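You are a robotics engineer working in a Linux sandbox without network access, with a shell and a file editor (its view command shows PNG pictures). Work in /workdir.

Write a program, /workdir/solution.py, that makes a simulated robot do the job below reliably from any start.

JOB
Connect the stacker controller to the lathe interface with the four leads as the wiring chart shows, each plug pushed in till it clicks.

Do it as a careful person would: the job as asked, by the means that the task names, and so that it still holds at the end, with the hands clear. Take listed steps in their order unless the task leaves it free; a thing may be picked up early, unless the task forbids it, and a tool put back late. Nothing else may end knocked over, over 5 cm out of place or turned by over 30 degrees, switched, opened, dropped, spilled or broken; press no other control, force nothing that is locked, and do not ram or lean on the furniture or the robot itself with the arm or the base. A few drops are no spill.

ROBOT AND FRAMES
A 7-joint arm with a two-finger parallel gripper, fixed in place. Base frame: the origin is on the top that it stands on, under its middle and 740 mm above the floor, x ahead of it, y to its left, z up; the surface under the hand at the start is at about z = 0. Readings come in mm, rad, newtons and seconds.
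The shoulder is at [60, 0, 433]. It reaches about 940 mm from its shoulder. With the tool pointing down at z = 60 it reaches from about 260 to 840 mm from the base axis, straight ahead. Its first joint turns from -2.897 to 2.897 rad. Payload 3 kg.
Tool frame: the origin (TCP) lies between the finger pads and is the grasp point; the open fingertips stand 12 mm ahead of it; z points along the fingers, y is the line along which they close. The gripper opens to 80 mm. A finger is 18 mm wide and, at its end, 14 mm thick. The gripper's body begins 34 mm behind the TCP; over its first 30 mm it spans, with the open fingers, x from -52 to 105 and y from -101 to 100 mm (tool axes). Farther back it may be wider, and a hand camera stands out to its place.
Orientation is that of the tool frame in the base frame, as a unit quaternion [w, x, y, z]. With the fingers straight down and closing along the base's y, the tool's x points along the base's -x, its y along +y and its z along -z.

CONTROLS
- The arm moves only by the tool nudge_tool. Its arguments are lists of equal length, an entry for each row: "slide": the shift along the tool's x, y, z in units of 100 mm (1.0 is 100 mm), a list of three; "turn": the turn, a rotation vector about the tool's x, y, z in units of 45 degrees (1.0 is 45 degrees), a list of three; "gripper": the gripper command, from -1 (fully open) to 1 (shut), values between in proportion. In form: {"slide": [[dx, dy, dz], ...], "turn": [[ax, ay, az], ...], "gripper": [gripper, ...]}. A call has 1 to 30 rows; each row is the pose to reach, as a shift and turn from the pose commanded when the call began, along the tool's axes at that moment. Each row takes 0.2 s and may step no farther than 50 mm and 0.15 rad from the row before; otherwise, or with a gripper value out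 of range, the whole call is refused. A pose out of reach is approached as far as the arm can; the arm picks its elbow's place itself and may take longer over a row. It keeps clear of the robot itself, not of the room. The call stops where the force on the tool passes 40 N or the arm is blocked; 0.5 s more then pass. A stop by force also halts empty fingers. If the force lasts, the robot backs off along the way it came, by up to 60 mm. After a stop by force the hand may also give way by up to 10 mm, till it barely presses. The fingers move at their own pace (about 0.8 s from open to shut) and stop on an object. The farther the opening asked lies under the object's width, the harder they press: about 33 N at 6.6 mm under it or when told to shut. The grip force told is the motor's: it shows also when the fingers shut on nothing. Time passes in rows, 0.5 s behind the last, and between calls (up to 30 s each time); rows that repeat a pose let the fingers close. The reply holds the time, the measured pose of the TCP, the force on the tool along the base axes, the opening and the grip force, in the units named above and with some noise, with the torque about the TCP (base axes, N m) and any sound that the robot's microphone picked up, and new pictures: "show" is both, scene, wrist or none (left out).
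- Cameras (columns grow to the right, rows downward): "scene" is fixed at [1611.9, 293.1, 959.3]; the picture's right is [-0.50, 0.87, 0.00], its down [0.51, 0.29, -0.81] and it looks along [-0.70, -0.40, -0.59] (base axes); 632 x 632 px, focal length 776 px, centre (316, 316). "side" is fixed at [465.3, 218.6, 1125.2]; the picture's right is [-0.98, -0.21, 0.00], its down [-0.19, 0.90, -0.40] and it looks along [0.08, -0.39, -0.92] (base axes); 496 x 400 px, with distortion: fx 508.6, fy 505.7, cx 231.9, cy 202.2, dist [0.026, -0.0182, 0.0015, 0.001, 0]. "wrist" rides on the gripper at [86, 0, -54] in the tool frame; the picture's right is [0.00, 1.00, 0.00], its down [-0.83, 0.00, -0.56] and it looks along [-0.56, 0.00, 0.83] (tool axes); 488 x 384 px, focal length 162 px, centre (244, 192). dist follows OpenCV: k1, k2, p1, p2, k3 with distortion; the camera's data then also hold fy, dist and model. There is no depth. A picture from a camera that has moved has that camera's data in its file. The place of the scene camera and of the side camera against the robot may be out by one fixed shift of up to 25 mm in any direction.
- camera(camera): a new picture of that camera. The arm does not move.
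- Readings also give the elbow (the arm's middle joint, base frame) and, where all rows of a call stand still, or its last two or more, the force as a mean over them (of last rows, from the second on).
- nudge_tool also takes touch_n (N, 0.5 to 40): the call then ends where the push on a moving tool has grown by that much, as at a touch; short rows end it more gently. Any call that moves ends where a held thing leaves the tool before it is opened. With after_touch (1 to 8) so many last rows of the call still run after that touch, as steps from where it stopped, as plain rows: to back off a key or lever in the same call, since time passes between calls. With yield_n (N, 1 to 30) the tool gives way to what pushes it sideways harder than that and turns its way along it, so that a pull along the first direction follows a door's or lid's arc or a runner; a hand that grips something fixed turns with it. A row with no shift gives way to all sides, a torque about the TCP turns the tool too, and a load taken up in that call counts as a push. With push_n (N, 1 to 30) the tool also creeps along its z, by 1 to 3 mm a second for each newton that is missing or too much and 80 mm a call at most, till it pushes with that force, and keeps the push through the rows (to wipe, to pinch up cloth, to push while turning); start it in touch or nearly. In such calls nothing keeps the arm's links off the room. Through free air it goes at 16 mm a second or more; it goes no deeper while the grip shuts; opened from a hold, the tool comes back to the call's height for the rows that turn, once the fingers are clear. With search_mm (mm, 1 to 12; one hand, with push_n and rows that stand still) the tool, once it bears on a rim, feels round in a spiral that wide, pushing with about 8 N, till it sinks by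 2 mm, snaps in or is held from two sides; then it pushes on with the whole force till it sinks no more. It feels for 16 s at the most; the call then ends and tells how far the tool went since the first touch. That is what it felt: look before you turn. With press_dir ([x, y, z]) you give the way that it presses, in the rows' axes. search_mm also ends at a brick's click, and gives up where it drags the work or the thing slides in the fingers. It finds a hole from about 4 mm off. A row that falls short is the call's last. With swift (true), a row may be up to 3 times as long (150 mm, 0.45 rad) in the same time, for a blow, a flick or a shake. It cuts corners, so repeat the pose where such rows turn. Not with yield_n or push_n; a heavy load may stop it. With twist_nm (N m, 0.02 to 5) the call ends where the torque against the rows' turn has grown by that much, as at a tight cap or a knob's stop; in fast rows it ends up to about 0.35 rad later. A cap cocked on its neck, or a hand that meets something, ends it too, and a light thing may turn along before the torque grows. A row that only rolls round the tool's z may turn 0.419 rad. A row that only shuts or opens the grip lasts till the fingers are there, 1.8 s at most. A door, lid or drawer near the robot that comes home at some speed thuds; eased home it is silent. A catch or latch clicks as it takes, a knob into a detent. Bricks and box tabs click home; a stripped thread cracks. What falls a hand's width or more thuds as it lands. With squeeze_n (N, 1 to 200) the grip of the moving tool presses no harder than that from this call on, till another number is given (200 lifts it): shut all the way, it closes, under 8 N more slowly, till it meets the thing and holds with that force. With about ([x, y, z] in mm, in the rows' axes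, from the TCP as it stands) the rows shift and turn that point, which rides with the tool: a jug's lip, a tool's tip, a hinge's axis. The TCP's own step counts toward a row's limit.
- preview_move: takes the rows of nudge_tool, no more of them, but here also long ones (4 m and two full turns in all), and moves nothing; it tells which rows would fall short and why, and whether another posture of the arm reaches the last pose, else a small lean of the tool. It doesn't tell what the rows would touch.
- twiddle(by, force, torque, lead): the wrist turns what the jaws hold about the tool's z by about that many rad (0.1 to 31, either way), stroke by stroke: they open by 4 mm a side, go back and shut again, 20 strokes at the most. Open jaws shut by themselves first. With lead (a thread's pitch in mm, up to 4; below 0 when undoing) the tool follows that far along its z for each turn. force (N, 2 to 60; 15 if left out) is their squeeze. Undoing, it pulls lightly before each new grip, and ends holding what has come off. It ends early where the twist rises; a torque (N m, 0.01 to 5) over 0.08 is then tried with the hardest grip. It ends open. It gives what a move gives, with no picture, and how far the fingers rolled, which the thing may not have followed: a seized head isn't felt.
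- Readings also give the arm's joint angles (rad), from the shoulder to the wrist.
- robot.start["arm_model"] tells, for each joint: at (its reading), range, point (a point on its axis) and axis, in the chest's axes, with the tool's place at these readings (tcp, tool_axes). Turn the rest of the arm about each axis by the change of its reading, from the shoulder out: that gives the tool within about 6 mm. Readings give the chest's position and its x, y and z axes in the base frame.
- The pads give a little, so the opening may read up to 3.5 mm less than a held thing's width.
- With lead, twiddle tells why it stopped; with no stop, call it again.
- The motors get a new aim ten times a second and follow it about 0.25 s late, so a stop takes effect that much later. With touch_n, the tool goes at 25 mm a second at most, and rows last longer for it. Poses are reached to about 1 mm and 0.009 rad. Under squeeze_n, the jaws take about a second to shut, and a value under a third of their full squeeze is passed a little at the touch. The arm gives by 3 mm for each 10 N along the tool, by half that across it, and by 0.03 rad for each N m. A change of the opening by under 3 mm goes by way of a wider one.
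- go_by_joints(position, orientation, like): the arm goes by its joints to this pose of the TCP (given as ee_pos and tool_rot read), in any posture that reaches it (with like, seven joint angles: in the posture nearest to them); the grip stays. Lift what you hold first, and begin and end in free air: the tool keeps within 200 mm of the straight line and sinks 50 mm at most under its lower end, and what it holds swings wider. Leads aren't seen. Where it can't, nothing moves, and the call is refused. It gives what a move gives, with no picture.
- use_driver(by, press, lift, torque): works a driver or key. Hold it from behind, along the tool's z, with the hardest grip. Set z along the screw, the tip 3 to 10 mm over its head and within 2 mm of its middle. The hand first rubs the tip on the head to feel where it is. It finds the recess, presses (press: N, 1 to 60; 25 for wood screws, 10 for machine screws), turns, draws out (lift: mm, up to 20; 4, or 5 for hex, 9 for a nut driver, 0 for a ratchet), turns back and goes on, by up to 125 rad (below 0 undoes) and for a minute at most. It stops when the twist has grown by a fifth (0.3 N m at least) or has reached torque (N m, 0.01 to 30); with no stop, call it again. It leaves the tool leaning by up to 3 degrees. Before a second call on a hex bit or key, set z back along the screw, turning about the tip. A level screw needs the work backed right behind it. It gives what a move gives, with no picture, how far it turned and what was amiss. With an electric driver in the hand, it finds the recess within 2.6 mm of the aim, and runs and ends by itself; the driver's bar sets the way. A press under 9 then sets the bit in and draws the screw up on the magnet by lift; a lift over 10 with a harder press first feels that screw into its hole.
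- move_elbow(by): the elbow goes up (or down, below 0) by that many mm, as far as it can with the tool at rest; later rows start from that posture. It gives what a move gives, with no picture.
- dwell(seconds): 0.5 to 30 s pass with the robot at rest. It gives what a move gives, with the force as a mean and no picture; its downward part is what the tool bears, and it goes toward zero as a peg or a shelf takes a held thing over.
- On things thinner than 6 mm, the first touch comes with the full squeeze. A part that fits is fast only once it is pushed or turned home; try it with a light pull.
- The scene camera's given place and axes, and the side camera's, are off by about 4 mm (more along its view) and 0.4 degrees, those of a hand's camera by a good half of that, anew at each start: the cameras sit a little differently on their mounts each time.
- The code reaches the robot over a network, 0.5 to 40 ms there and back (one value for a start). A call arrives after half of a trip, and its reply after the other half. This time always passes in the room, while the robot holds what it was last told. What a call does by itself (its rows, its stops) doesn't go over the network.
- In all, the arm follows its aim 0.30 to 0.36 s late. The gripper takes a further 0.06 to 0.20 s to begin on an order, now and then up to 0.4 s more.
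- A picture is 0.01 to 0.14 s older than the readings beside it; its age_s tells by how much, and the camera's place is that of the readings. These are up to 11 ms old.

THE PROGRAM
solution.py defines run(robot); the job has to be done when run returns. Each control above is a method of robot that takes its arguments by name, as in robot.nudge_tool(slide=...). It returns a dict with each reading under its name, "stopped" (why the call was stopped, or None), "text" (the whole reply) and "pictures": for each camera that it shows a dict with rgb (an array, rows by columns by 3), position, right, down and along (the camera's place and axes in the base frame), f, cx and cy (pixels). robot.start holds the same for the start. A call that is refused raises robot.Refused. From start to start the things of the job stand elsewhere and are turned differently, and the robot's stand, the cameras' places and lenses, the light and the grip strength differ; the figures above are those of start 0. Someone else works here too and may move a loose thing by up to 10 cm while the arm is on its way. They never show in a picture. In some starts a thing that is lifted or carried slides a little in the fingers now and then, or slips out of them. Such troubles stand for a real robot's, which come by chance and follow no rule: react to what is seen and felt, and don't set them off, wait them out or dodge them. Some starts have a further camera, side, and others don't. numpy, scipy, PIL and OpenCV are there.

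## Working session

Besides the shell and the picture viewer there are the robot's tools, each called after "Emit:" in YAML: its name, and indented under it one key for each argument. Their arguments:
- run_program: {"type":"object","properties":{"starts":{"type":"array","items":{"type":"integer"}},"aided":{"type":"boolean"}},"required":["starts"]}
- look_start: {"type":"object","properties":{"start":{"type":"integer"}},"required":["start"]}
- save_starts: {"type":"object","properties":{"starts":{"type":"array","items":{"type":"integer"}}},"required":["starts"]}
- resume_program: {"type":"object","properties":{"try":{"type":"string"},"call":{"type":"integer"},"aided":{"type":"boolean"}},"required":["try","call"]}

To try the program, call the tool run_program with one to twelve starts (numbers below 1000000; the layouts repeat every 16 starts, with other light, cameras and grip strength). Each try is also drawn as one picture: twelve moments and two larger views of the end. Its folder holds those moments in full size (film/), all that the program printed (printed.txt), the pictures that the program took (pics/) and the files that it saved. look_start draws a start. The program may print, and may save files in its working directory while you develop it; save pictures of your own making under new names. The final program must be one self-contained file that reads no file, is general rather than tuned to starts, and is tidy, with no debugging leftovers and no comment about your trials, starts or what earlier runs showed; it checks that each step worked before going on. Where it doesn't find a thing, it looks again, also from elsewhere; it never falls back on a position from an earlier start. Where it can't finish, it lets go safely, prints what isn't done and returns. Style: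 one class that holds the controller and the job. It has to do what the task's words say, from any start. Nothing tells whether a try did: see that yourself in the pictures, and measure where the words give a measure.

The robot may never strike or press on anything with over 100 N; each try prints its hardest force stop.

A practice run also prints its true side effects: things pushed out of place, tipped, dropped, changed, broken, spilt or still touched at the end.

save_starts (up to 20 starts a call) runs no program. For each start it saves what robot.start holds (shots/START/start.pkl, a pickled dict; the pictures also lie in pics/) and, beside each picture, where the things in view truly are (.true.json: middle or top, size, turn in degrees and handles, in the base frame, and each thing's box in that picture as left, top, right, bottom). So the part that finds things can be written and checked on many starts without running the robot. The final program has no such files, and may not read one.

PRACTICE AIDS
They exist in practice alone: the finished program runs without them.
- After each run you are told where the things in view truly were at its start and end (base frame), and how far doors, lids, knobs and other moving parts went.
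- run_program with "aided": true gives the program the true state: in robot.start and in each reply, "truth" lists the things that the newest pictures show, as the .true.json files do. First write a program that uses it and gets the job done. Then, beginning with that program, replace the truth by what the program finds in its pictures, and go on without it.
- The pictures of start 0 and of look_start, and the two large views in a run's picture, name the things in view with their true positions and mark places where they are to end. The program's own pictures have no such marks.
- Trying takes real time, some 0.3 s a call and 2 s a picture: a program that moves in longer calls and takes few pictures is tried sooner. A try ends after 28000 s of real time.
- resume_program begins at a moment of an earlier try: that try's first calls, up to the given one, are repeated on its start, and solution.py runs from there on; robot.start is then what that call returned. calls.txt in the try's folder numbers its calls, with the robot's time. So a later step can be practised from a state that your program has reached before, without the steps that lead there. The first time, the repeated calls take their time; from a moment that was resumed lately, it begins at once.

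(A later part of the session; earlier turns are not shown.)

```bash
cd /workdir && sed -n 296,320p src/g_job.py; cat src/a_base.py src/b_box.py
```

```text
        """Each lead's colour on a grid over the table, without what stands on it."""
        shown = ~hidden(view.place, grid, self.things())
        return {colour: sample(view, image, grid) * shown for colour, image in colour_images(view.rgb).items()}

    def leads_in(self, views):
        """The leads that still have a free end, as these views show them."""
        bench, leads = self.bench, []
        grid = plane_grid(bench.middle + 220 * bench.out + PLUG_RADIUS * UP, bench.along,
                          np.cross(UP, bench.along), 1300, 680, MAP_STEP)
        maps = [self.colour_maps(view, grid) for view in views]
        tops = {colour: np.max([m[colour] for m in maps], axis=0) for colour in COLOURS}
        nearest = np.argmin([np.linalg.norm(grid - view.place, axis=2) for view in views], axis=0)
        steepest = {colour: np.choose(nearest, [m[colour] for m in maps]) for colour in COLOURS}
        plugged = {port.colour for port in self.ports if port.seated}
        shown = {colour: steepest[colour] if colour in plugged else tops[colour] for colour in COLOURS}
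        for colour in COLOURS:
            ports, seated = ([port for port in self.ports if port.colour == colour and port.seated == state]
                             for state in (False, True))
            if ports:
                plugs = distinct([plug for m in maps for plug in find_plugs(m[colour], grid)])
                others = set(COLOURS) - {colour}
                leads.append(Record(colour=colour, ports=ports, seated=seated, own=covered(tops, grid, {colour}, 0.25),
                                    others=covered(shown, grid, others), fixed=covered(shown, grid, others & plugged),
                                    ends=free_ends(tops[colour], grid, plugs, seated)))
        return leads
"""Wires the stacker controller to the lathe interface as the wiring chart shows.

Lengths are in mm, forces in N and angles in rad unless a name says otherwise.
"""
from contextlib import suppress
from itertools import chain, combinations, islice, permutations, product
from types import SimpleNamespace as Record

import cv2
import numpy as np
from scipy import ndimage
from scipy.optimize import least_squares
from scipy.spatial import cKDTree
from scipy.spatial.transform import Rotation

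UP = np.array([0.0, 0.0, 1.0])
SHOULDER = np.array([60.0, 0.0, 433.0])

# Hue and full strength of each lead's colour in the log-chroma plane.
COLOURS = {'red': (np.radians(34), 0.95), 'yellow': (np.radians(81), 1.15),
           'green': (np.radians(162), 0.5), 'blue': (np.radians(-114), 0.76)}


# ---------------------------------------------------------------- geometry

def unit(v):
    return v / np.linalg.norm(v)


def level(angle):
    """The horizontal unit vector with this bearing."""
    return np.stack([np.cos(angle), np.sin(angle), np.zeros_like(angle)], axis=-1)


def bearing(v):
    return np.arctan2(v[..., 1], v[..., 0])


def wrap(angle):
    return (angle + np.pi) % (2 * np.pi) - np.pi


def at_height(point, z):
    return np.array([point[0], point[1], z])


# ---------------------------------------------------------------- pictures

def make_view(picture):
    return Record(rgb=picture['rgb'], place=np.array(picture['position'], float),
                  axes=np.column_stack([picture['right'], picture['down'], picture['along']]),
                  f=float(picture['f']), centre=np.array([picture['cx'], picture['cy']]) - 0.5)


def project(view, points):
    """Pixel indices (column, row) of points; those behind the camera land outside."""
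    local = (np.asarray(points) - view.place) @ view.axes
    depth = local[..., 2:]
    return np.where(depth > 1, view.centre + view.f * local[..., :2] / np.maximum(depth, 1), -999)


def sample(view, image, points, outside=0.0):
    """The image's values where a 2-D array of points appears in the view."""
    uv = np.clip(project(view, points), -999, 9999).astype(np.float32)
    return cv2.remap(image, uv[..., 0], uv[..., 1], cv2.INTER_LINEAR,
                     borderMode=cv2.BORDER_CONSTANT, borderValue=(outside,) * 4)


def plane_grid(middle, across, down, width, height, step):
    """Points on a rectangle, as rows by columns by 3."""
    a = np.arange(-width / 2, width / 2 + step / 2, step)
    b = np.arange(-height / 2, height / 2 + step / 2, step)
    return middle + a[None, :, None] * across + b[:, None, None] * down


def chroma(rgb):
    """Log-chroma strength and hue, with each pixel's surroundings taken as neutral."""
    log = np.log(rgb.astype(np.float32) + 12)
    ab = np.dstack([0.866 * (log[..., 0] - log[..., 1]),
                    (log[..., 0] + log[..., 1]) / 2 - log[..., 2]])
    for channel in np.moveaxis(ab, 2, 0):
        usual = cv2.medianBlur(np.clip(channel * 100 + 128.5, 0, 255).astype(np.uint8), 75)
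        channel -= (usual.astype(np.float32) - 128) / 100
    return np.hypot(ab[..., 0], ab[..., 1]), np.arctan2(ab[..., 1], ab[..., 0])


def colour_images(rgb):
    """For each lead, how fully each pixel has its colour (0 to about 1)."""
    strength, hue = chroma(rgb)
    images = {}
    for name, (own_hue, full) in COLOURS.items():
        off = np.abs(wrap(hue - own_hue)) / np.radians(17 if name in ('red', 'yellow') else 30)
        images[name] = (strength / full * np.clip(2.5 - 2 * off, 0, 1)).astype(np.float32)
    return images


def find_work_area(view):
    """Middle, lengthwise direction and points of the leads in a far view, or None."""
    grid = plane_grid(4 * UP, level(0), level(np.pi / 2), 2000, 2000, 2.5)
    within = np.linalg.norm(grid, axis=2) < 980
    found = []
    for image in colour_images(view.rgb).values():
        top = sample(view, image, grid)
        thin = cv2.morphologyEx(top, cv2.MORPH_TOPHAT, np.ones((7, 7), np.uint8))
        broad = cv2.dilate(cv2.erode(top, np.ones((11, 11))), np.ones((21, 21))) > 0.12
        for threshold in (0.25, 0.18, 0.12):
            mask = (thin > threshold) & within & ~broad
            count, labels = cv2.connectedComponents(cv2.dilate(mask.astype(np.uint8), np.ones((9, 9))))
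            parts = [grid[mask & (labels == i)] for i in range(1, count)]
            parts = [p for p in parts if len(p) > 150 and 420 < np.linalg.norm(np.ptp(p, axis=0)) < 700]
            if parts:
                found.append(max(parts, key=len))
                break
    middles = np.array([p.mean(axis=0) for p in found])
    found = [p for p, m in zip(found, middles) if (np.linalg.norm(middles - m, axis=1) < 280).sum() > 1]
    if not found:
        return None
    points = np.vstack(found)
    middle = at_height(points.mean(axis=0), 0)
    along = np.linalg.svd(np.vstack([p - p.mean(axis=0) for p in found]), full_matrices=False)[2][0]
    return Record(middle=middle, along=level(bearing(along * np.sign(along @ middle))), points=points)


# ---------------------------------------------------------------- boxes and sockets

SOCKET_Z, SOCKET_PITCH = 50.0, 50.0
SOCKET_STEPS = np.arange(4) - 1.5
BOX_WIDTH, BOX_DEPTH, BOX_HEIGHT = 226.0, 100.0, 100.0


def log_grey(view):
    return np.log(view.rgb.astype(np.float32).mean(axis=2) + 10)


def box_across(box):
    """The direction in which someone facing the box reads."""
    return level(box.facing + np.pi / 2)


def sockets_of(box):
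    return box.middle + SOCKET_STEPS[:, None] * box.pitch * box_across(box)


def socket_scores(view, points, across):
    """How much each point looks like a dark hole in a ring on an upright face."""
    grey = log_grey(view)

    def circle(radius):
        angles = np.arange(8) * np.pi / 4
        return np.sort([sample(view, grey, points + radius * (np.cos(a) * across + np.sin(a) * UP), np.nan)
                        for a in angles], axis=0)

    hole = circle(2.5).mean(axis=0)
    return np.clip(np.nan_to_num(np.minimum(circle(7.5)[1], circle(13.5)[3]) - hole), 0, 0.5)


def find_socket_rows(views, middle, facing):
    """Two rows of four sockets, side by side on faces turned roughly this way, or none."""
    step, across = 1.5, level(facing + np.pi / 2)
    grid = plane_grid(at_height(middle, SOCKET_Z), across, level(facing), 960, 600, step)
    angles = np.radians(np.arange(-24, 25, 2))
    best = np.zeros((len(angles),) + grid.shape[:2], np.float32)
    for view in views:
        scores = cv2.dilate(socket_scores(view, grid, across), np.ones((3, 3)))
        for i, angle in enumerate(angles):
            shifts = np.outer(SOCKET_STEPS, [np.sin(angle), -np.cos(angle)]) * SOCKET_PITCH / step
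            four = np.sort([ndimage.shift(scores, s.round(), order=0) for s in shifts], axis=0)
            best[i] = np.maximum(best[i], np.sqrt(four[0] * four.mean(axis=0)))
    rows = []
    while best.max() > 0.16 and len(rows) < 12:
        i, r, c = np.unravel_index(best.argmax(), best.shape)
        rows.append(Record(middle=grid[r, c].copy(), facing=facing + angles[i], pitch=SOCKET_PITCH,
                           score=best[i, r, c]))
        best[:, np.linalg.norm(grid - grid[r, c], axis=2) < 25] = 0

    def merit(pair):
        between = pair[1].middle - pair[0].middle
        askew = max(abs(unit(between) @ level(row.facing)) for row in pair)
        if askew > 0.17 or not BOX_WIDTH < np.linalg.norm(between) < 2 * BOX_WIDTH:
            return 0
        return pair[0].score + pair[1].score - askew + sum(row.middle - middle for row in pair) @ level(facing) / 1000

    return list(max((pair for pair in combinations(rows, 2) if merit(pair)), key=merit, default=()))


def locate_socket(view, guess, across, reach):
    """The pixel of the socket's middle within reach of the guess, or None."""
    step, half = 0.4, 12.0
    grid = plane_grid(guess, across, -UP, 2 * (half + reach), 2 * (half + reach), step)
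    patch = sample(view, log_grey(view), grid, np.nan)
    if np.isnan(patch).any():
        return None
    radius = np.linalg.norm(plane_grid(0 * UP, across, UP, 2 * half, 2 * half, step), axis=2)
    hole, ring = np.clip(5.4 - radius, 0, 1), np.clip(radius - 5.4, 0, 1) * np.clip(9 - radius, 0, 1)
    kernel = (ring / ring.sum() - hole / hole.sum()).astype(np.float32)
    contrast = ndimage.gaussian_filter(cv2.matchTemplate(patch, kernel, cv2.TM_CCORR), 1)
    r, c = np.unravel_index(contrast.argmax(), contrast.shape)
    if contrast[r, c] < 0.2 or not (0 < r < len(contrast) - 1 and 0 < c < len(contrast) - 1):
        return None

    def peak(a, b, d):
        return (a - d) / (2 * (a - 2 * b + d))

    right = (c + peak(*contrast[r, c - 1:c + 2])) * step - reach
    down = (r + peak(*contrast[r - 1:r + 2, c])) * step - reach
    return project(view, guess + right * across - down * UP)


def remounted(view, mount):
    """The view with the camera shifted and turned, in its own axes, by the mount's error."""
    return Record(**{**vars(view), 'place': view.place + view.axes @ mount[:3],
                     'axes': view.axes @ Rotation.from_rotvec(mount[3:]).as_matrix()})


def fit_boxes(views, boxes):
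    """Fits the boxes' places and the hand camera's mount to the sockets seen in these views."""
    def unpack(x):
        return x[:6], [Record(middle=b[:3], facing=b[3], pitch=b[4]) for b in x[6:].reshape(-1, 5)]

    def misses(x):
        mount, fitted = unpack(x)
        cameras = [remounted(view, mount) for view in views]
        holes = [sockets_of(box) for box in fitted]
        off = [(project(cameras[v], holes[b][k]) - pixel) / 0.3 for v, b, k, pixel in seen]
        priors = [mount[:3] / 5, mount[3:] / 0.008, [(box.middle[2] - SOCKET_Z) / 0.5 for box in fitted],
                  [(box.pitch - SOCKET_PITCH) / 0.2 for box in fitted]]
        return np.concatenate(off + priors)

    x = np.concatenate([np.zeros(6)] + [[*box.middle, box.facing, box.pitch] for box in boxes])
    for reach in (14.0, 6.0, 3.2):
        mount, fitted = unpack(x)
        seen = []
        for v, view in enumerate(views):
            camera = remounted(view, mount)
            for b, box in enumerate(fitted):
                for k, hole in enumerate(sockets_of(box)):
                    sight = camera.place - hole
                    if np.linalg.norm(sight) < 260 and unit(sight) @ level(box.facing) > 0.4:
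                        pixel = locate_socket(camera, hole, box_across(box), reach)
                        if pixel is not None:
                            seen.append((v, b, k, pixel))
        if any(sum(s[1] == b for s in seen) < 6 for b in range(len(boxes))):
            return None
        x = least_squares(misses, x, loss='soft_l1', x_scale='jac').x
    mount, fitted = unpack(x)
    spread = np.median(np.linalg.norm(misses(x)[:2 * len(seen)].reshape(-1, 2), axis=1)) * 0.3
    return Record(mount=mount, boxes=fitted, spread=spread, count=len(seen))
```

```bash
cd /workdir && cat src/c_chart.py src/d_leads.py
```

```text
# ---------------------------------------------------------------- the wiring chart

CHART_WIDTH, CHART_LENGTH, CHART_LEAN = 420.0, 297.0, np.radians(26)
CHART_ROWS = (184.0, 136.0, 88.0, 40.0)
CHART_BARS = (-102.0, -78.0, -54.0, 46.0, 64.0, 82.0)
CHART_GAPS = (-122.0, -24.0, 14.0, 104.0)
CHART_WORD = 143.0
LABEL_RISE = 27.0


def chart_axes(facing):
    """The directions to the right and up along the leaning card."""
    return level(facing + np.pi / 2), UP * np.cos(CHART_LEAN) - level(facing) * np.sin(CHART_LEAN)


def find_chart(view, near, facing):
    """The foot and bearing of a card with four coloured bars, or None."""
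    colour = np.minimum(np.max(list(colour_images(view.rgb).values()), axis=0) / 0.7, 1)

    def search(middle, size, step, angles, image):
        feet = plane_grid(middle, level(0), level(np.pi / 2), size, size, step)
        best = Record(score=-1)
        for angle in angles:
            right, up = chart_axes(angle)

            def mean(places, heights):
                return np.mean([sample(view, image, feet + a * right + b * up)
                                for a in places for b in heights], axis=0)

            rows = [mean(CHART_BARS, [b]) - mean(CHART_GAPS, [b]) - mean((-78, 64), (b - 16, b + 16))
                    for b in CHART_ROWS]
            scores = (np.min(rows, axis=0) + np.mean(rows, axis=0)) / 2
            if scores.max() > best.score:
                best = Record(score=scores.max(), facing=angle, foot=feet.reshape(-1, 3)[scores.argmax()])
        return best

    rough = search(at_height(near, 0), 1300, 8, facing + np.radians(np.arange(-40, 41, 5)),
                   cv2.GaussianBlur(colour, (0, 0), 1))
    chart = search(rough.foot, 50, 1.5, rough.facing + np.radians(np.arange(-5, 5.1, 0.5)), colour)
    return chart if chart.score > 0.4 else None


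def word_picture(patch):
    """Light writing on a dark ground, cut to its outline and brought to one size."""
    if np.isnan(patch).any():
        return None
    ink = cv2.morphologyEx(cv2.GaussianBlur(patch, (0, 0), 1), cv2.MORPH_TOPHAT, np.ones((25, 25)))

    def extent(profile, share):
        inked = np.flatnonzero(profile > profile.min() + share * np.ptp(profile))
        return slice(inked[0], inked[-1] + 1)

    rows = extent(ink.mean(axis=1), 0.4)
    word = cv2.resize(ink[rows, extent(ink[rows].mean(axis=0), 0.25)], (72, 20), interpolation=cv2.INTER_AREA)
    word = cv2.GaussianBlur(word, (0, 0), 1.3) - cv2.GaussianBlur(word, (0, 0), 6)
    return unit(word - word.mean())


def word_likeness(first, second):
    if first is None or second is None:
        return 0.0
    return float(cv2.matchTemplate(np.pad(first, ((1, 1), (3, 3))), second, cv2.TM_CCORR).max())


def socket_words(view, box):
    """The word above each socket of the box."""
    grey = np.exp(log_grey(view))
    return [word_picture(sample(view, grey, plane_grid(hole + LABEL_RISE * UP, box_across(box), -UP,
                                                       49, 20, 0.25), np.nan))
            for hole in sockets_of(box)]


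def chart_rows(view, chart):
    """For each row of the chart, how strongly its bar has each colour, and its word."""
    right, up = chart_axes(chart.facing)
    images, grey = colour_images(view.rgb), np.exp(log_grey(view))
    colours, words = [], []
    for b in CHART_ROWS:
        bar = np.array([[chart.foot + a * right + b * up for a in CHART_BARS]])
        colours.append([sample(view, image, bar).mean() for image in images.values()])
        plate = plane_grid(chart.foot + CHART_WORD * right + b * up, right, -up, 90, 28, 0.45)
        words.append(word_picture(sample(view, grey, plate, np.nan)))
    return np.array(colours), words


def best_pairing(scores):
    """The column for each row that gives the highest sum, and its lead over the next best."""
    ranked = sorted(permutations(range(4)), key=lambda order: -scores[range(4), order].sum())
    return ranked[0], scores[range(4), ranked[0]].sum() - scores[range(4), ranked[1]].sum()


# ---------------------------------------------------------------- plugs and leads

# Places along a plug, counted from where its cable enters.
TAPER_END, COLOUR_END, COLLAR_END, PLUG_LENGTH = 10.0, 32.0, 41.0, 53.0
NOSE_LENGTH = PLUG_LENGTH - COLLAR_END
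PLUG_RADIUS, TAIL_RADIUS, CABLE_RADIUS = 7.0, 3.3, 2.25
CABLE_LENGTH, LINK = 520.0, 20.0
MAP_STEP = 2.0
FRONT_POINTS = 11


def plug_radius(along):
    return np.interp(along, [0, TAPER_END], [TAIL_RADIUS, PLUG_RADIUS])


def plug_template(angle):
    """Weights that give about 1 on a plug's coloured part lying at this angle in a map."""
    grid = plane_grid(0 * UP, level(0), level(np.pi / 2), 64, 64, MAP_STEP)
    along, aside = grid @ level(angle) + 18, np.abs(grid @ level(angle + np.pi / 2))
    edge = aside - plug_radius(along)
    parts = [(1.0, (along > 3) & (along < 31) & (edge < -0.5)),
             (-0.6, (along > -8) & (along < 31) & (edge > 3) & (aside < 15)),
             (-0.6, (along > 36) & (along < 48) & (aside < 8)),
             (0.25, (along > -12) & (along < 0) & (aside < 3))]
    return sum(weight * part / part.sum() for weight, part in parts).astype(np.float32)


PLUG_ANGLES = np.radians(np.arange(0, 360, 7.5))
PLUG_TEMPLATES = [plug_template(angle) for angle in PLUG_ANGLES]


def find_plugs(top, grid):
    """Plugs in one colour's map of the table, as rear end, direction and score."""
    top = np.minimum(top / 0.75, 1)
    thick = cv2.GaussianBlur(top, (0, 0), 4.5 / MAP_STEP)
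    padded = np.pad(top, 24)
    turn = bearing(grid[0, 1] - grid[0, 0])
    plugs = []
    for _ in range(8):
        r, c = np.unravel_index(thick.argmax(), thick.shape)
        if thick[r, c] < 0.45:
            break
        scores = np.array([cv2.matchTemplate(padded[r:r + 49, c:c + 49], template, cv2.TM_CCORR)
                           for template in PLUG_TEMPLATES])
        i, dr, dc = np.unravel_index(scores.argmax(), scores.shape)
        middle = grid[np.clip(r + dr - 8, 0, len(grid) - 1), np.clip(c + dc - 8, 0, grid.shape[1] - 1)]
        axis = level(PLUG_ANGLES[i] + turn)
        if scores.max() > 0.62:
            plugs.append(Record(rear=middle - 20 * axis, axis=axis, score=scores.max()))
        cv2.circle(thick, (int(c), int(r)), int(18 / MAP_STEP), 0, -1)
    return plugs


def plug_middle(plug):
    return plug.rear + 18 * plug.axis


def distinct(plugs):
    """The plugs without second sightings of the same one, the clearest first."""
    kept = []
    for plug in sorted(plugs, key=lambda p: -p.score):
        if all(np.linalg.norm(plug_middle(plug) - plug_middle(other)) > 24 for other in kept):
            kept.append(plug)
    return kept


def outline_points(plug, eye):
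    """Points on the outline of a plug's coloured part as seen from the eye, and their outward steps."""
    sight = eye - plug_middle(plug)
    toward = unit(sight - (sight @ plug.axis) * plug.axis)
    aside = np.cross(plug.axis, toward)
    along = np.r_[2.5:8.6:1.5, 12:29.1:1.5]
    sides = [(plug.rear + s * plug.axis + sign * plug_radius(s) * aside, sign * aside)
             for s in along for sign in (1, -1)]
    front = [(plug.rear + COLOUR_END * plug.axis + PLUG_RADIUS * (np.cos(a) * toward + np.sin(a) * aside),
              plug.axis) for a in np.radians(np.linspace(-50, 50, FRONT_POINTS))]
    return np.array(sides + front).transpose(1, 0, 2)


def tint_image(view, colour):
    """The colour's share of each pixel, in proportion to how much of the pixel it covers."""
    rgb = view.rgb.astype(np.float32)
    hue = COLOURS[colour][0]
    return (0.866 * (rgb[..., 0] - rgb[..., 1]) * np.cos(hue)
            + ((rgb[..., 0] + rgb[..., 1]) / 2 - rgb[..., 2]) * np.sin(hue)).astype(np.float32)


def fit_plug(view, colour, guess, slack):
    """Fits a plug to its colour's outline, in the plane of the guess. Slack holds how far it may be
    from the guess: along and aside in mm, and in yaw. Returns None where the outline isn't there."""
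    frame = np.array([guess.axis, unit(np.cross(UP, guess.axis))])
    tint = tint_image(view, colour)

    def moved(x):
        axis = unit(np.array([1, x[2]]) @ frame)
        return Record(rear=plug_middle(guess) + x[:2] @ frame - 18 * axis, axis=axis)

    def edges(plug, reach):
        points, steps = outline_points(plug, view.place)
        offsets = np.arange(-reach, reach + 0.01, 0.1)
        profile = sample(view, tint, points[:, None] + offsets[:, None] * steps[:, None])
        fall = -ndimage.gaussian_filter1d(profile, 5, axis=1, order=1, mode='nearest')
        index = fall.argmax(axis=1)
        good = (fall.max(axis=1) > max(0.25 * np.median(fall.max(axis=1)), 0.2)) & (abs(offsets[index]) < reach - 0.5)
        normals = project(view, points + steps) - project(view, points)
        return (project(view, points + offsets[index, None] * steps),
                normals / np.linalg.norm(normals, axis=1, keepdims=True) * good[:, None])

    def misses(x):
        return ((project(view, outline_points(moved(x), view.place)[0]) - pixels) * normals).sum(axis=1) / 0.5

    x = np.zeros(3)
    for reach in (7.0, 4.0, 2.5):
        pixels, normals = edges(moved(x), reach)
        x = least_squares(lambda x: np.r_[np.arcsinh(misses(x)), x / slack], x, x_scale=slack).x
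    off = np.where(normals.any(axis=1), np.abs(misses(x)), np.inf)
    return moved(x) if np.median(off[-FRONT_POINTS:]) < 2.5 and np.quantile(off[:-FRONT_POINTS], 0.35) < 5 else None


def gap_at(view, port):
    """How far the plug in a socket stands out from where it is home, or None where none shows."""
    out = level(port.facing)
    for guess in (0, 7):
        plug = fit_plug(view, port.colour, Record(rear=port.hole + (COLLAR_END + guess) * out, axis=-out), (8, 2, 0.05))
        if plug:
            return (plug.rear - port.hole) @ out - COLLAR_END
    return None


def trace_cable(top, grid, starts, headings, length):
    """The smooth line of this length that follows a colour's map best, from one of these starts."""
    image = np.minimum(cv2.GaussianBlur(top, (0, 0), 1) / 0.4, 1)
    frame = np.array([grid[1, 0] - grid[0, 0], grid[0, 1] - grid[0, 0]]).T / MAP_STEP ** 2
    lines, scores, turns = starts[:, None], np.zeros(len(starts)), np.radians(np.arange(-40, 41, 4))
    for _ in range(int(length / LINK)):
        headings = (headings[:, None] + turns).ravel()
        lines = np.repeat(lines, len(turns), axis=0)
        probes = lines[:, -1] + np.linspace(LINK / 4, LINK, 4)[:, None, None] * level(headings)
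        seen = ndimage.map_coordinates(image, np.moveaxis((probes - grid[0, 0]) @ frame, -1, 0), order=1)
        scores = (scores[:, None] - 0.7 * turns ** 2).ravel() + seen.mean(axis=0)
        order = np.argsort(-scores)
        cells = np.c_[probes[-1, order, :2] / 3, headings[order] / 0.2].round()
        kept = order[np.sort(np.unique(cells, axis=0, return_index=True)[1])[:250]]
        lines, scores, headings = np.hstack([lines, probes[-1][:, None]])[kept], scores[kept], headings[kept]
    return lines[0]
```

```bash
cd /workdir && cat src/e_room.py src/e_sarm.py src/f_plan.py
```

```text
# ---------------------------------------------------------------- poses, and the room that the hand needs
# A pose is [x, y, z, heading, lean, roll]: the TCP, the bearing of the hand's camera side, how far
# the fingers lean that way from straight down, and how far the hand is rolled over to its left.

WRIST_MIDDLE, WRIST_SWING = np.radians(228), np.radians(160)
EASY_SPAN, TIGHT_SPAN = 215.0, 165.0
ROW_TURN = 0.11


def make_pose(point, z, heading, lean, roll=0.0):
    """The pose over a point, with the heading counted in the way that the wrist can turn to it."""
    middle = bearing(point - SHOULDER) + WRIST_MIDDLE
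    return np.stack(np.broadcast_arrays(point[..., 0], point[..., 1], z, middle + wrap(heading - middle), lean, roll), -1)


def stepped(pose, step):
    return pose + np.concatenate([step, np.zeros_like(step)], axis=-1)


def shifted(pose, ahead=0.0, up=0.0, left=0.0):
    return stepped(pose, ahead * level(pose[3]) + left * level(pose[3] + np.pi / 2) + up * UP)


def raised(pose, z):
    return np.r_[pose[:2], max(pose[2], z), pose[3:]]


def tool_axes(pose):
    ahead, lean, roll = level(pose[..., 3]), pose[..., 4:5], pose[..., 5:]
    up = UP * np.cos(roll) + np.cross(UP, ahead) * np.sin(roll)
    x = ahead * np.cos(lean) + up * np.sin(lean)
    z = ahead * np.sin(lean) - up * np.cos(lean)
    return np.stack([x, np.cross(z, x), z], axis=-1)


def line(start, goal, step, bulge=0.0):
    """Rows that lead from start to goal, bowed away from the robot by bulge."""
    way = goal - start
    count = max((np.linalg.norm(way[:3]) + np.pi * bulge) / step, np.linalg.norm(way[3:]) / ROW_TURN)
    shares = np.linspace(0, 1, int(count) + 2)[1:, None]
    rows = start + shares * way
    rows[:, :3] += bulge * np.sin(np.pi * shares) * level(bearing((start + goal)[:3] / 2 - SHOULDER))
    return rows


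def through(start, stops, step):
    """Rows that lead from start through all the stops."""
    return np.vstack([line(a, b, step) for a, b in zip([start, *stops], stops)])


def shell_points(*ranges):
    """Points on the surface of a block, given as (from, to, count) along each axis."""
    points = np.stack(np.meshgrid(*[np.linspace(*r) for r in ranges]), axis=-1).reshape(-1, 3)
    return points[((points == points.min(axis=0)) | (points == points.max(axis=0))).any(axis=1)]


HAND_POINTS = np.vstack([shell_points((-9, 9, 2), (-28, 28, 5), (-24, 12, 3)),
                         shell_points((-31, 31, 4), (-101, 101, 13), (-100, -34, 3)),
                         shell_points((-52, -40, 2), (-20, 20, 3), (-95, -45, 2)),
                         shell_points((50, 99, 3), (-22, 22, 3), (-90, -46, 2)),
                         shell_points((-55, 55, 3), (-55, 55, 3), (-260, -130, 3))])


def block(corner, axes, size, rim=0.0):
    """An obstacle that spans size along the three axes from its corner, and a rounded rim more."""
    axes, half = np.column_stack(axes), np.array(size) / 2
    return Record(middle=corner + axes @ half, axes=axes, half=half, rim=rim)


def upright_block(foot, facing, depth, width, height):
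    """An obstacle behind the middle of its front lower edge; with a depth below 0, before it."""
    across = level(facing + np.pi / 2)
    return block(foot - across * width / 2, [-np.sign(depth) * level(facing), across, UP], [abs(depth), width, height])


ROBOT_BLOCKS = [block(np.array([-160, -130, 0]), np.eye(3), [320, 350, 100]),
                block(np.array([-40, 0, 0]), np.eye(3), [100, 0, 450], rim=78),
                block(np.array([-45, 130, 0]), np.eye(3), [90, 90, 1100])]


def distance_to(points, obstacles):
    """How far the points are from the nearest obstacle; below 0 inside one."""
    nearest = np.full(points.shape[:-1], np.inf)
    for obstacle in obstacles:
        out = np.abs((points - obstacle.middle) @ obstacle.axes) - obstacle.half
        away = np.linalg.norm(np.maximum(out, 0), axis=-1) + np.minimum(out.max(axis=-1), 0)
        nearest = np.minimum(nearest, away - obstacle.rim)
    return nearest


def hand_clearance(places, axes, obstacles):
    return distance_to(places[..., None, :] + HAND_POINTS @ np.swapaxes(axes, -1, -2), obstacles).min(axis=-1)


def clearance(poses, obstacles):
    return hand_clearance(poses[..., :3], tool_axes(poses), obstacles)


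def reach_margin(poses, nearest=EASY_SPAN):
    """Roughly how far the poses lie inside the arm's reach and the wrist's swing."""
    z = tool_axes(poses)[..., 2]
    to_shoulder = SHOULDER - (poses[..., :3] - 210 * z)
    along = (to_shoulder * z).sum(axis=-1)
    span = np.hypot(np.sqrt((to_shoulder ** 2).sum(axis=-1) - along ** 2) - 88, along)
    swing = np.abs(poses[..., 3] - bearing(poses[..., :3] - SHOULDER) - WRIST_MIDDLE)
    return np.min([span - nearest, 705 - span, 200 * (WRIST_SWING - swing)], axis=0)


def hidden(eye, points, obstacles):
    """Which points the obstacles hide from the eye."""
    found = np.zeros(points.shape[:-1], bool)
    for obstacle in obstacles:
        start, way = (eye - obstacle.middle) @ obstacle.axes, (points - eye) @ obstacle.axes + 1e-9
        first, second = (-obstacle.half - 4 - start) / way, (obstacle.half + 4 - start) / way
        enter, leave = np.minimum(first, second).max(axis=-1), np.maximum(first, second).min(axis=-1)
        found |= (enter < leave) & (enter < 1) & (leave > 0)
    return found


# ---------------------------------------------------------------- the arm's postures

WRIST_RADIUS = 63.0


def arm_of(start):
    """The arm's joint axes and tool, in the base frame, at the readings of the start."""
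    model, chest, origin = start['arm_model'], np.array(start['chest axes']), np.array(start['chest position'])
    axes = np.array(model['axis']) @ chest
    return Record(at=np.array(model['at']), limits=np.transpose(model['range']),
                  points=np.array(model['point']) @ chest + origin, axes=axes / np.linalg.norm(axes, axis=1)[:, None],
                  tcp=model['tcp'] @ chest + origin, tool=(model['tool_axes'] @ chest).T)


def forward(arm, joints):
    """The tool's place and axes, the Jacobian (in m and rad) and two points in the wrist at these joint angles."""
    turn, shift, points, axes = np.eye(3), np.zeros(3), [], []
    turns = Rotation.from_rotvec(arm.axes * (joints - arm.at)[:, None]).as_matrix()
    for point, axis, own in zip(arm.points, arm.axes, turns):
        points.append(turn @ point + shift)
        axes.append(turn @ axis)
        turn = turn @ own
        shift = points[-1] - turn @ point
    place = turn @ arm.tcp + shift
    return Record(place=place, axes=turn @ arm.tool, wrist=[points[5], points[5] + 65 * axes[5]],
                  jacobian=np.vstack([np.cross(axes, place - points).T / 1000, np.transpose(axes)]))


def step_toward(arm, joints, pose, count, weights=1.0):
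    """Least-motion steps of the joints toward the pose. Gives the joints, the wrist and whether they get there."""
    axes = tool_axes(pose)
    for _ in range(count):
        now = forward(arm, joints)
        miss = np.r_[(pose[:3] - now.place) / 1000, Rotation.from_matrix(axes @ now.axes.T).as_rotvec()]
        jacobian = now.jacobian * weights
        step = jacobian.T @ np.linalg.solve(jacobian @ jacobian.T + 1e-5 * np.eye(6), miss)
        joints = joints + step / max(1, np.abs(step).max() / 0.4)
        if np.abs(step).max() < 0.02:
            return joints, now.wrist, True
    return joints, now.wrist, False


def ease_along(arm, joints, rows, things):
    """How far the arm stays from its joints' ends, sudden swings, a flat elbow and the things along the rows."""
    ease, wrists = 1.0, []
    for row in rows:
        before, (joints, wrist, arrived) = joints, step_toward(arm, joints, row, 5)
        wrists.append(wrist)
        ease = min(ease, *(joints - arm.limits[0]), *(arm.limits[1] - joints), joints[3] - 0.5, 3 - joints[3],
                   0.45 - np.abs(joints - before).max(), 1.1 - abs(joints[2]), 1 if arrived else -1)
        if ease < 0:
            return ease
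    return min(ease, (distance_to(np.array(wrists), things).min() - WRIST_RADIUS) / 150)


def best_posture(arm, rows, things):
    """The joint angles at the first row from which all the rows are easiest to follow, or None."""
    azimuth, best = bearing(rows[0, :3] - SHOULDER), (0, None)
    for swivel in (0.3, 0.0, 0.6, -0.3, -0.6):
        for roll in (0.0, -1.5, 1.5):
            seed = [azimuth - 0.6 * swivel, 0.5, swivel, 2.2, roll, 0.7, np.pi + azimuth - rows[0, 3] - 0.8 * roll]
            joints, _, arrived = step_toward(arm, np.array(seed), rows[0], 25, np.arange(7) != 2)
            ease = ease_along(arm, joints, rows, things) if arrived else 0
            if ease > 0.17:
                return joints
            best = max(best, (ease, joints), key=lambda option: option[0])
    return best[1] if best[0] > 0.02 else None


# ---------------------------------------------------------------- planning
# A plan holds a spot on a lead, the grasp there and its opening (none for a sweep), the stops that
# the hand then passes, a cost, and the port if it ends at one.

LEANS, ROLLS = np.radians([25, 35]), np.radians([0, 8, -8, 15, -15])
GRIP_AT = 19.0
PLUG_JAWS, CABLE_JAWS = 22.0, 14.0
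STAGE_GAP = 35.0
STIFF_PART = 70.0
ZONE_ALONG, ZONE_OUT, SWEEP_OUT = 430.0, 420.0, 130.0
SHIFT_COST, CROWDED_COST = 90.0, 75.0

# Yaw, lean and roll, in degrees, with which the hand may take a lead to shift it.
PLUG_TILTS = [(0, 0, 0), (0, 25, 0), (0, 35, 0), (0, 0, 10), (0, 0, -10)]
CABLE_TILTS = [(0, 0, 0), (0, 25, 0), (0, 35, 0), (20, 0, 0), (-20, 0, 0), (20, 25, 0), (-20, 25, 0)]


def table_grasp(point, heading, lean, roll=0.0):
    """The pose over a point with the fingertips just above the table."""
    z = 12 * np.cos(lean) + 9 * np.abs(np.sin(lean)) + 25 * np.abs(np.sin(roll)) + 1
    return make_pose(point, z, heading, lean, roll)


def plug_grasp(plug, lean):
    return table_grasp(plug.rear + GRIP_AT * plug.axis, bearing(plug.axis), lean)


def room_for(poses, obstacles, nearest=EASY_SPAN):
    return np.minimum(clearance(poses, obstacles) - 4, reach_margin(poses, nearest))


def stage_pose(port, lean, obstacles):
    """The pose that holds a plug a little before its socket, rolled about the plug where that gives more room."""
    place = port.hole + (STAGE_GAP + PLUG_LENGTH - GRIP_AT) * level(port.facing)
    rise = np.cos(ROLLS[:, None]) * UP - np.sin(ROLLS[:, None]) * box_across(port)
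    stages = stepped(make_pose(place, SOCKET_Z, port.facing + np.pi, lean, ROLLS), 9 * rise)
    room = np.min([room_for(stepped(stages, up * UP), obstacles, TIGHT_SPAN) for up in (0, 45)], axis=0)
    homes = stepped(stages, -(STAGE_GAP + NOSE_LENGTH) * level(port.facing))
    return stages[np.argmax(np.minimum(room, 10) - 20 * np.abs(ROLLS) - 100 * (clearance(homes, obstacles) < 3))]


def pose_for_plug(held, port, depth, rise=0.0):
    """The pose that brings the tip of the plug in the hand this deep into the socket, in line with it."""
    tip = port.hole - depth * level(port.facing) + rise * UP
    heading = port.facing + np.pi + np.arcsin(held.axis[1])
    pose = make_pose(tip, 0, heading, np.arctan2(held.axis[2], held.axis[0]), port.roll)
    pose[:3] = tip - tool_axes(pose) @ (held.rear + PLUG_LENGTH * held.axis)
    return pose


def covered(tops, grid, colours, share=0.4):
    """The points that leads of these colours cover in the maps, for looking up."""
    return cKDTree(grid[np.max([top * (name in colours) for name, top in tops.items()], axis=0) > share][:, :2])


def finger_gap(others, poses, jaws):
    """How far fingers this wide apart, and a plug's nose before them, stay from the points of other leads."""
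    outline = [(ahead, left) for ahead in (-9, 2, 13) for left in np.linspace(-jaws / 2 - 14, jaws / 2 + 14, 9)]
    outline = np.array(outline + [(ahead, left) for ahead in (20, 28) for left in (-3, 3)] * (jaws == PLUG_JAWS))
    ahead, left = level(poses[..., None, 3]), level(poses[..., None, 3] + np.pi / 2)
    points = poses[..., None, :3] + outline[:, :1] * ahead + outline[:, 1:] * left
    return others.query(points[..., :2], distance_upper_bound=60)[0].min(axis=-1).clip(max=60) - 2.5


def free_ends(top, grid, plugs, seated):
    """A lead's free ends, each with the cable's line from there on, whether its plug was recognised or not."""
    def from_plug(plug):
        cable = trace_cable(top, grid, plug.rear[None], bearing(-plug.axis[None]), CABLE_LENGTH)
        return Record(rear=plug.rear, axis=plug.axis, cable=cable, seen=True)

    def from_cable(cable):
        axis = unit(cable[0] - cable[1])
        faint = [p for p in plugs if p.score > 0.75 and np.linalg.norm(p.rear - cable[0]) < 55 and p.axis @ axis > 0.8]
        return from_plug(faint[0]) if faint else Record(rear=cable[0], axis=axis, cable=cable, seen=False)

    clear = [p for p in plugs if p.score > 0.9 + sum(0.12 for port in seated if np.linalg.norm(p.rear - port.hole) < 130)]
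    ends = [from_plug(plug) for plug in clear[:2 - len(seated)]]
    if seated and not ends:
        starts = at_height(seated[0].hole, PLUG_RADIUS) + 90 * level(seated[0].facing) + fan((8, 16, 24, 32))
        cable = trace_cable(top, grid, starts, np.full(len(starts), seated[0].facing), CABLE_LENGTH - 40)
        ends = [from_cable(cable[::-1])]
    if not ends and top.max() > 0.3:
        thickest = grid.reshape(-1, 3)[cv2.GaussianBlur(top, (0, 0), 2).argmax()]
        ends = [from_cable(trace_cable(top, grid, np.tile(thickest, (6, 1)), np.arange(6.0), CABLE_LENGTH))]
    return ends + [from_cable(ends[0].cable[::-1])] if len(ends) == 1 and not seated else ends


def spots_along(lead, end, count):
    """Places where the lead shows: its plug at this end, then points of its cable, link by link."""
    cable = end.cable
    spots = [Record(link=0, point=end.rear + GRIP_AT * end.axis, heading=bearing(end.axis), radius=PLUG_RADIUS)] * end.seen
    return spots + [Record(link=i, point=cable[i], heading=bearing(cable[i - 1] - cable[i + 1]), radius=CABLE_RADIUS)
                    for i in range(2, count) if lead.own.query(cable[i, :2])[0] < 3]


def outside_zone(points, bench):
    offsets = points[..., :3] - bench.middle
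    return np.max([np.abs(offsets @ bench.along) - ZONE_ALONG, offsets @ bench.out - ZONE_OUT, -offsets @ bench.out], axis=0)


def awkwardness(plugs, doubt, lead, bench, obstacles):
    """How hard it is to pick up plugs that lie like these, give or take the doubt."""
    grasps = plug_grasp(plugs, LEANS[0])
    room, gap = room_for(grasps, obstacles), finger_gap(lead.others, grasps, PLUG_JAWS)
    return (1.5 * np.clip(doubt - room, 0, 150) + 60 * (room < 0) + np.maximum(doubt / 2 - gap, 0) + 25 * (gap < 1)
            + 3 * np.maximum(outside_zone(plugs.rear, bench), 0))


def leash(z):
    """How far from under the hand's stiff end of a lead its other plug can lie."""
    return np.sqrt(np.maximum((CABLE_LENGTH + 2 * GRIP_AT - STIFF_PART) ** 2 - z ** 2, 1))


def towed(plug, ways):
    """Where a plug comes to lie when the lead's other plug is carried along each of the ways."""
    rear = np.tile(plug.rear, (len(ways), 1))
    nose = rear + PLUG_LENGTH * plug.axis
    for hand in np.moveaxis(ways, 1, 0):
        anchor = hand[:, :3] - STIFF_PART * level(hand[:, 3])
        anchor[:, 2] = rear[:, 2]
        away = np.linalg.norm(rear - anchor, axis=1)
        rear = anchor + (rear - anchor) * np.minimum(leash(hand[:, 2]) / away, 1)[:, None]
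        nose = rear + PLUG_LENGTH * level(bearing(nose - rear))
    return Record(rear=rear, axis=(nose - rear) / PLUG_LENGTH)


def fan(distances):
    """Level steps of these lengths in all directions, and no step."""
    return np.vstack([0 * UP] + [d * level(np.radians(np.arange(0, 360, 22.5))) for d in distances])


def carrying_stops(grasp, stage, other, obstacles):
    """Choices of stops from a grasp to before a socket: low ones, and high ones that tow the other plug."""
    outward = level(bearing((grasp + stage)[:3] / 2 - SHOULDER))
    overs = [shifted(stage, ahead, up, left) for ahead, up, left in ((-25, 60, 0), (0, 45, 0), (0, 45, 60), (0, 45, -60))]
    lift, over = shifted(grasp, up=45), max(overs, key=lambda over: min(room_for(over, obstacles), 10))
    between = lift + np.array([[0.2], [0.65]]) * (over - lift)
    stops = [[lift, *(raised(stop, z) for stop in stepped(between, bow * outward)), over, stage]
             for z in (110, 180) for bow in (0, 60, 130)]
    for z in (260, 360, 440) if other else ():
        toward = unit(other.rear - at_height(grasp, PLUG_RADIUS))
        peel = raised(stepped(grasp, 0.8 * (leash(0) - leash(z)) * toward), z)
        stops += [[lift, peel, stepped(peel, step), over, stage] for step in fan((70, 140, 220, 300, 400))
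                  if level(bearing(other.rear - peel[:3] - step)) @ other.axis > 0]
    return np.array(stops)


def plan_connections(lead, end, bench, obstacles):
    """Ways to carry this end's plug to its socket that leave the other plug where it can be picked up."""
    other = next((other for other in lead.ends if other is not end), None)
    port = max(lead.ports, key=lambda port: port.hole @ (end.rear - end.cable[-1]))
    plans = []
    for grasp in (plug_grasp(end, lean) for lean in LEANS):
        room, gap = room_for(grasp, obstacles), finger_gap(lead.others, grasp, PLUG_JAWS)
        if not end.seen or room < 0:
            continue
        stops = carrying_stops(grasp, stage_pose(port, grasp[4], obstacles), other, obstacles)
        shares = np.linspace(0, 1, 9)[1:, None]
        ways = (stops[:, :-1, None] * (1 - shares) + stops[:, 1:, None] * shares).reshape(len(stops), -1, 6)
        cost = 0.03 * np.linalg.norm(np.diff(stops[..., :3], axis=1), axis=2).sum(axis=1) + 40 * (grasp[4] - LEANS[0])
        cost += max(15 - room, 0) + 2 * max(6 - gap, 0) + CROWDED_COST * (gap < 0)
        if other:
            plugs = towed(other, ways)
            doubt = np.minimum(8 + 0.5 * np.linalg.norm(plugs.rear - other.rear, axis=1), 60)
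            cost += awkwardness(plugs, doubt, lead, bench, obstacles) + 40 * (not other.seen) * (doubt < 30)
            cost += 0.15 * np.maximum(350 - np.linalg.norm(plugs.rear - port.hole, axis=1), 0)
        cost += 0.3 * np.maximum(-reach_margin(ways).min(axis=1), 0)
        usable = (reach_margin(ways, TIGHT_SPAN).min(axis=1) > 0) & (outside_zone(stops[:, 2], bench) < 50)
        best = [i for i in np.argsort(cost) if usable[i]][:30]
        best = [i for i in best if clearance(ways[i], obstacles).min() > 2]
        plans += [Record(lead=lead, plug=end, spot=spots_along(lead, end, 1)[0], grasp=grasp, jaws=PLUG_JAWS, port=port,
                         crowded=gap < 0, stops=stops[i], cost=cost[i]) for i in best[:4] + best[6:15:4]]
    return plans


def plan_shifts(lead, end, bench, obstacles):
    """Ways to take the lead at or near this end and lay the end where its plug can be picked up."""
    steps = np.repeat(fan((40, 75, 110, 150, 200, 260)), 5, axis=0)
    turns = np.resize(np.radians([-50, -25, 0, 25, 50]), len(steps))
    effort, plans = SHIFT_COST + 37 + 0.12 * np.linalg.norm(steps, axis=1), []
    for other in lead.ends:
        if np.linalg.norm(other.rear - end.rear) > 0.85 * CABLE_LENGTH:
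            along = unit(other.rear - end.rear)
            dragged = Record(rear=other.rear + 0.8 * np.outer(steps @ along, along), axis=other.axis)
            trouble = awkwardness(dragged, 30, lead, bench, obstacles)
            effort += 0.4 * (trouble - trouble[0]) + 0.2 * np.maximum(steps @ along, 0)
    for spot in spots_along(lead, end, 18):
        point, link, jaws = spot.point, spot.link, CABLE_JAWS if spot.link else PLUG_JAWS
        yaws, leans, rolls = np.radians(2 * (CABLE_TILTS if link else PLUG_TILTS)).T
        grasps = table_grasp(point, spot.heading + yaws + np.repeat([0, np.pi], len(yaws) // 2), leans, rolls)
        room, gap = room_for(grasps, obstacles), finger_gap(lead.others, grasps, jaws)
        ease = np.minimum(room, 25) + 2 * np.minimum(gap, 6) - 50 * np.abs(yaws) - 10 * leans - 100 * np.abs(rolls)
        ease -= CROWDED_COST * (gap < 0) * (4 if link else 0.7)
        for k in [k for k in np.argsort(-ease) if room[k] > 0][:2]:
            goals = stepped(grasps[k], steps) + np.outer(turns, np.arange(6) == 3)
            plugs = Record(rear=point + steps + Rotation.from_rotvec(np.outer(turns, UP)).apply(end.rear - point),
                           axis=level(bearing(end.axis) + turns))
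            inward = end.cable[min(link + 12, len(end.cable) - 1)]
            bend = wrap(bearing(point + steps - inward) - bearing(point - inward) - turns)
            sideways = np.abs(steps @ level(spot.heading + np.pi / 2)) + link * LINK * np.abs(turns)
            cost = effort - ease[k] + awkwardness(plugs, 30 + 2 * link, lead, bench, obstacles) + 2 * link
            cost += 30 * bend ** 2 + 0.5 * sideways * (link / 10) ** 2
            cost += np.maximum(4 - finger_gap(lead.others, goals, jaws), 0)
            cost += 80 * (finger_gap(lead.fixed, np.linspace(grasps[k], goals, 9)[3:], jaws).min(axis=0) < 0)
            usable = (room_for(goals, obstacles) > 10) & (np.linalg.norm(plugs.rear - end.rear, axis=1) > 35)
            for port in lead.seated:
                usable &= np.linalg.norm(point + steps - port.hole, axis=1) < CABLE_LENGTH - link * LINK - 10
            for i in [i for i in np.argsort(cost) if usable[i]][:10]:
                stops = np.array([shifted(grasps[k], up=65), shifted(goals[i], up=65), shifted(goals[i], up=15)])
                if clearance(through(grasps[k], stops, SLOW), obstacles).min() > 3:
                    plans.append(Record(lead=lead, plug=end, spot=spot, grasp=grasps[k], jaws=jaws, port=None,
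                                        crowded=gap[k] < 0, stops=stops, cost=cost[i]))
                    break
    return plans


def plan_sweeps(lead, end, bench, obstacles):
    """Ways to draw a lead that lies too close along the boxes away from them, with the shut fingers."""
    gain, plans = SWEEP_OUT - (end.rear - bench.middle) @ bench.out, []
    trouble = awkwardness(Record(rear=end.rear + gain * bench.out, axis=end.axis), 0, lead, bench, obstacles)
    for spot, (turn, leans) in product(spots_along(lead, end, 14), ((0, [0, -12, -24]), (np.pi, [25, 34]))):
        out = (spot.point - bench.middle) @ bench.out
        if min(gain, SWEEP_OUT - out) < 25 or abs(level(spot.heading) @ bench.out) > 0.5:
            continue
        leans, yaws = np.radians(np.meshgrid(leans, [0, 20, -20])).reshape(2, -1)
        behind = spot.radius * (1 + np.abs(leans)) + 13 + 14 * np.abs(yaws) - 10 * np.abs(leans)
        starts = table_grasp(spot.point - np.outer(behind, bench.out), bearing(bench.out) + turn + yaws, leans)
        goals = stepped(starts, np.outer(SWEEP_OUT - out + behind, bench.out))
        room = np.minimum(room_for(starts, obstacles), room_for(goals, obstacles))
        ease = np.minimum(room, 10) - 20 * np.abs(leans) - 5 * np.abs(yaws)
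        for k in [k for k in np.argsort(-ease) if room[k] > 0][:1]:
            way = line(starts[k], goals[k], SLOW)
            cost = SHIFT_COST + 55 + trouble - ease[k] + 4 * abs(spot.link - 2)
            cost += 40 * (finger_gap(lead.others, starts[k], 0) < 0)
            cost += 15 * (finger_gap(lead.others, way, 0).min() < 0) + 120 * (finger_gap(lead.fixed, way, 0).min() < 0)
            plans.append(Record(lead=lead, plug=end, spot=spot, grasp=starts[k], jaws=0.0, port=None,
                                crowded=True, stops=goals[k, None], cost=cost))
    return plans


def plan_for(lead, tried, bench, obstacles):
    """The ways to go on with a lead. Those like ones already tried cost more. Half connected leads
    come first, then those with no room for the hand at either plug, then those close before the sockets."""
    def repeats(plan):
        begun = [old.begun for old in tried
                 if (old.port is None) == (plan.port is None) and np.linalg.norm(plan.grasp[:2] - old.grasp[:2]) < 30]
        return begun.count(True) + min(begun.count(False), 2)

    plans = [plan for end in lead.ends for plan in plan_connections(lead, end, bench, obstacles)]
    if not any(plan.cost < SHIFT_COST and not repeats(plan) for plan in plans):
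        stuck = [end for end in lead.ends if all(plan.plug is not end or plan.crowded or repeats(plan) for plan in plans)]
        plans += [plan for end in stuck for planner in (plan_shifts, plan_sweeps)
                  for plan in planner(lead, end, bench, obstacles)]
    cramped = all(room_for(plug_grasp(end, lean), obstacles) < 0 for end in lead.ends for lean in LEANS)
    for plan in plans:
        offsets = plan.plug.cable - bench.middle
        nearness = np.maximum(offsets @ bench.out, np.abs(offsets @ bench.along) - BOX_WIDTH)
        plan.cost += 0 if lead.seated or cramped else 1.5 * min(np.quantile(nearness, 0.25), 150)
        plan.cost += 70 * repeats(plan)
        plan.cost += 0 if plan.port else 25 * sum(not old.port and old.begun for old in tried)
    return plans
```

```bash
cd /workdir && sed -n 272,297p src/g_job.py; cat tmp/survey.py; cat tmp/surv_eval.py; cat tmp/env.py; ls runs | tail -30
```

```text
        if min(tint_lead, name_lead) < 0.1:
            raise Setback('the wiring chart could not be read')
        for row in range(4):
            for side, box, k in (('stacker', self.boxes[1 - lathe], row), ('lathe', self.boxes[lathe], names[row])):
                self.ports.append(Record(colour=list(COLOURS)[tints[row]], side=side, hole=sockets_of(box)[k],
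                                         facing=box.facing, roll=0.0, seated=False, grip=None, pressed_again=False))

    def survey(self):
        scene = make_view(self.robot.start['pictures']['scene'])
        area = self.find_leads_area(scene)
        side = np.cross(UP, area.along)
        facing = bearing(side * np.sign(side @ (scene.place - area.middle)))
        self.chart = find_chart(scene, area.middle, facing)
        self.boxes = self.find_boxes(area, facing) or self.find_boxes(area, facing + np.pi)
        if not self.boxes:
            raise Setback('the boxes were not found')
        self.boxes.sort(key=lambda box: np.linalg.norm(box.middle))
        faces = self.measure_boxes()
        near, far = (at_height(box.middle, 0) for box in self.boxes)
        self.bench = Record(middle=(near + far) / 2, along=unit(far - near),
                            out=unit(level(self.boxes[0].facing) + level(self.boxes[1].facing)))
        self.read_chart(scene, faces)

    def colour_maps(self, view, grid):
        """Each lead's colour on a grid over the table, without what stands on it."""
        shown = ~hidden(view.place, grid, self.things())
def main(w):
    scene = make_view(w.robot.start['pictures']['scene'])
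    area = w.find_leads_area(scene)
    side = np.cross(UP, area.along)
    facing = bearing(side * np.sign(side @ (scene.place - area.middle)))
    w.chart = find_chart(scene, area.middle, facing)
    w.area, w.facing = area, facing
    alongs = [-130, 180]
    for z, out, lean in ((200, 50, 34), (140, 170, 45), (140, 90, 45), (140, 10, 45)):
        for along in alongs:
            try: w.look_down(area.middle + along * area.along + out * level(facing), z, facing + np.pi, lean)
            except Setback: LOG('skip'); w.look()
        alongs.reverse()
exec(open('/workdir/tmp/env.py').read())
from multiprocessing import Pool
def true_boxes(start):
    for r in sorted(glob.glob('/workdir/runs/02[135]_start*')):
        if int(r.split('start')[1])%16==start%16:
            S=Record(**pickle.load(open(r+'/state.pkl','rb')))
            if S.boxes: return S.boxes
def one(r):
    L,S=loadlog(r); T=true_boxes(int(r.split('start')[1])); V=[pic(L,i) for i,x in enumerate(L) if x[0]=='camera']
    d=(S.area.middle-T[0].middle)@level(T[0].facing)
    s=f'{r[9:]} out {d:.0f} skew {np.degrees(wrap(S.facing-T[0].facing)):.0f} | '
    for sel in ([0,1],[2,3],[4,5],[6,7],[2,3,4,5]):
        rows=find_socket_rows([V[i] for i in sel],S.area.middle-150*level(S.facing),S.facing)
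        rows.sort(key=lambda b:np.linalg.norm(b.middle))
        s+=' '.join('%.2f/%2.0f'%(b.score,np.linalg.norm(b.middle-t.middle)) for b,t in zip(rows,T)).ljust(16)+'| '
    return s
if __name__=='__main__':
    with Pool(4) as p: print('\n'.join(p.map(one,[r.split('/')[-1] for r in sorted(glob.glob('/workdir/runs/031_*'))])))
import sys,pickle,time,glob,json,re; sys.path[:0]=['/workdir/tmp']
from util import load,truth,pk
exec(''.join(open(f).read() for f in sorted(glob.glob('/workdir/src/[a-z]_*.py'))))
np.set_printoptions(suppress=True,precision=2,linewidth=200,legacy='1.25')
def loadlog(run):
    L=pickle.load(open(f'/workdir/runs/{run}/log.pkl','rb'))
    return L,Record(**pickle.load(open(f'/workdir/runs/{run}/state.pkl','rb')))
def pic(L,i,mount=np.zeros(6),cam='wrist'):
    p=dict(L[i][2]['pictures'][cam])
    if isinstance(p['rgb'],bytes): p['rgb']=cv2.imdecode(np.frombuffer(p['rgb'],np.uint8),1)
    v=make_view(p)
    return remounted(v,mount) if cam=='wrist' else v
def grid_of(ims,cols):
    h=max(i.shape[0] for i in ims); w=max(i.shape[1] for i in ims); rows=-(-len(ims)//cols); c=np.zeros((rows*h,cols*w,3),np.uint8)
    for n,i in enumerate(ims): c[n//cols*h:n//cols*h+i.shape[0],n%cols*w:n%cols*w+i.shape[1]]=i
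    return c
def save(im,f='/workdir/tmp/m.png'): cv2.imwrite(f,np.ascontiguousarray(im[:,:,::-1]))
025_start38
025_start39
026_start37
027_start37
028_start37
029_start38
030_start40
030_start41
030_start42
030_start43
030_start44
030_start45
030_start46
030_start47
030_start48
030_start49
030_start50
030_start51
031_start16
031_start17
031_start18
031_start20
031_start21
031_start22
031_start23
031_start26
031_start27
031_start30
031_start40
031_start47
```

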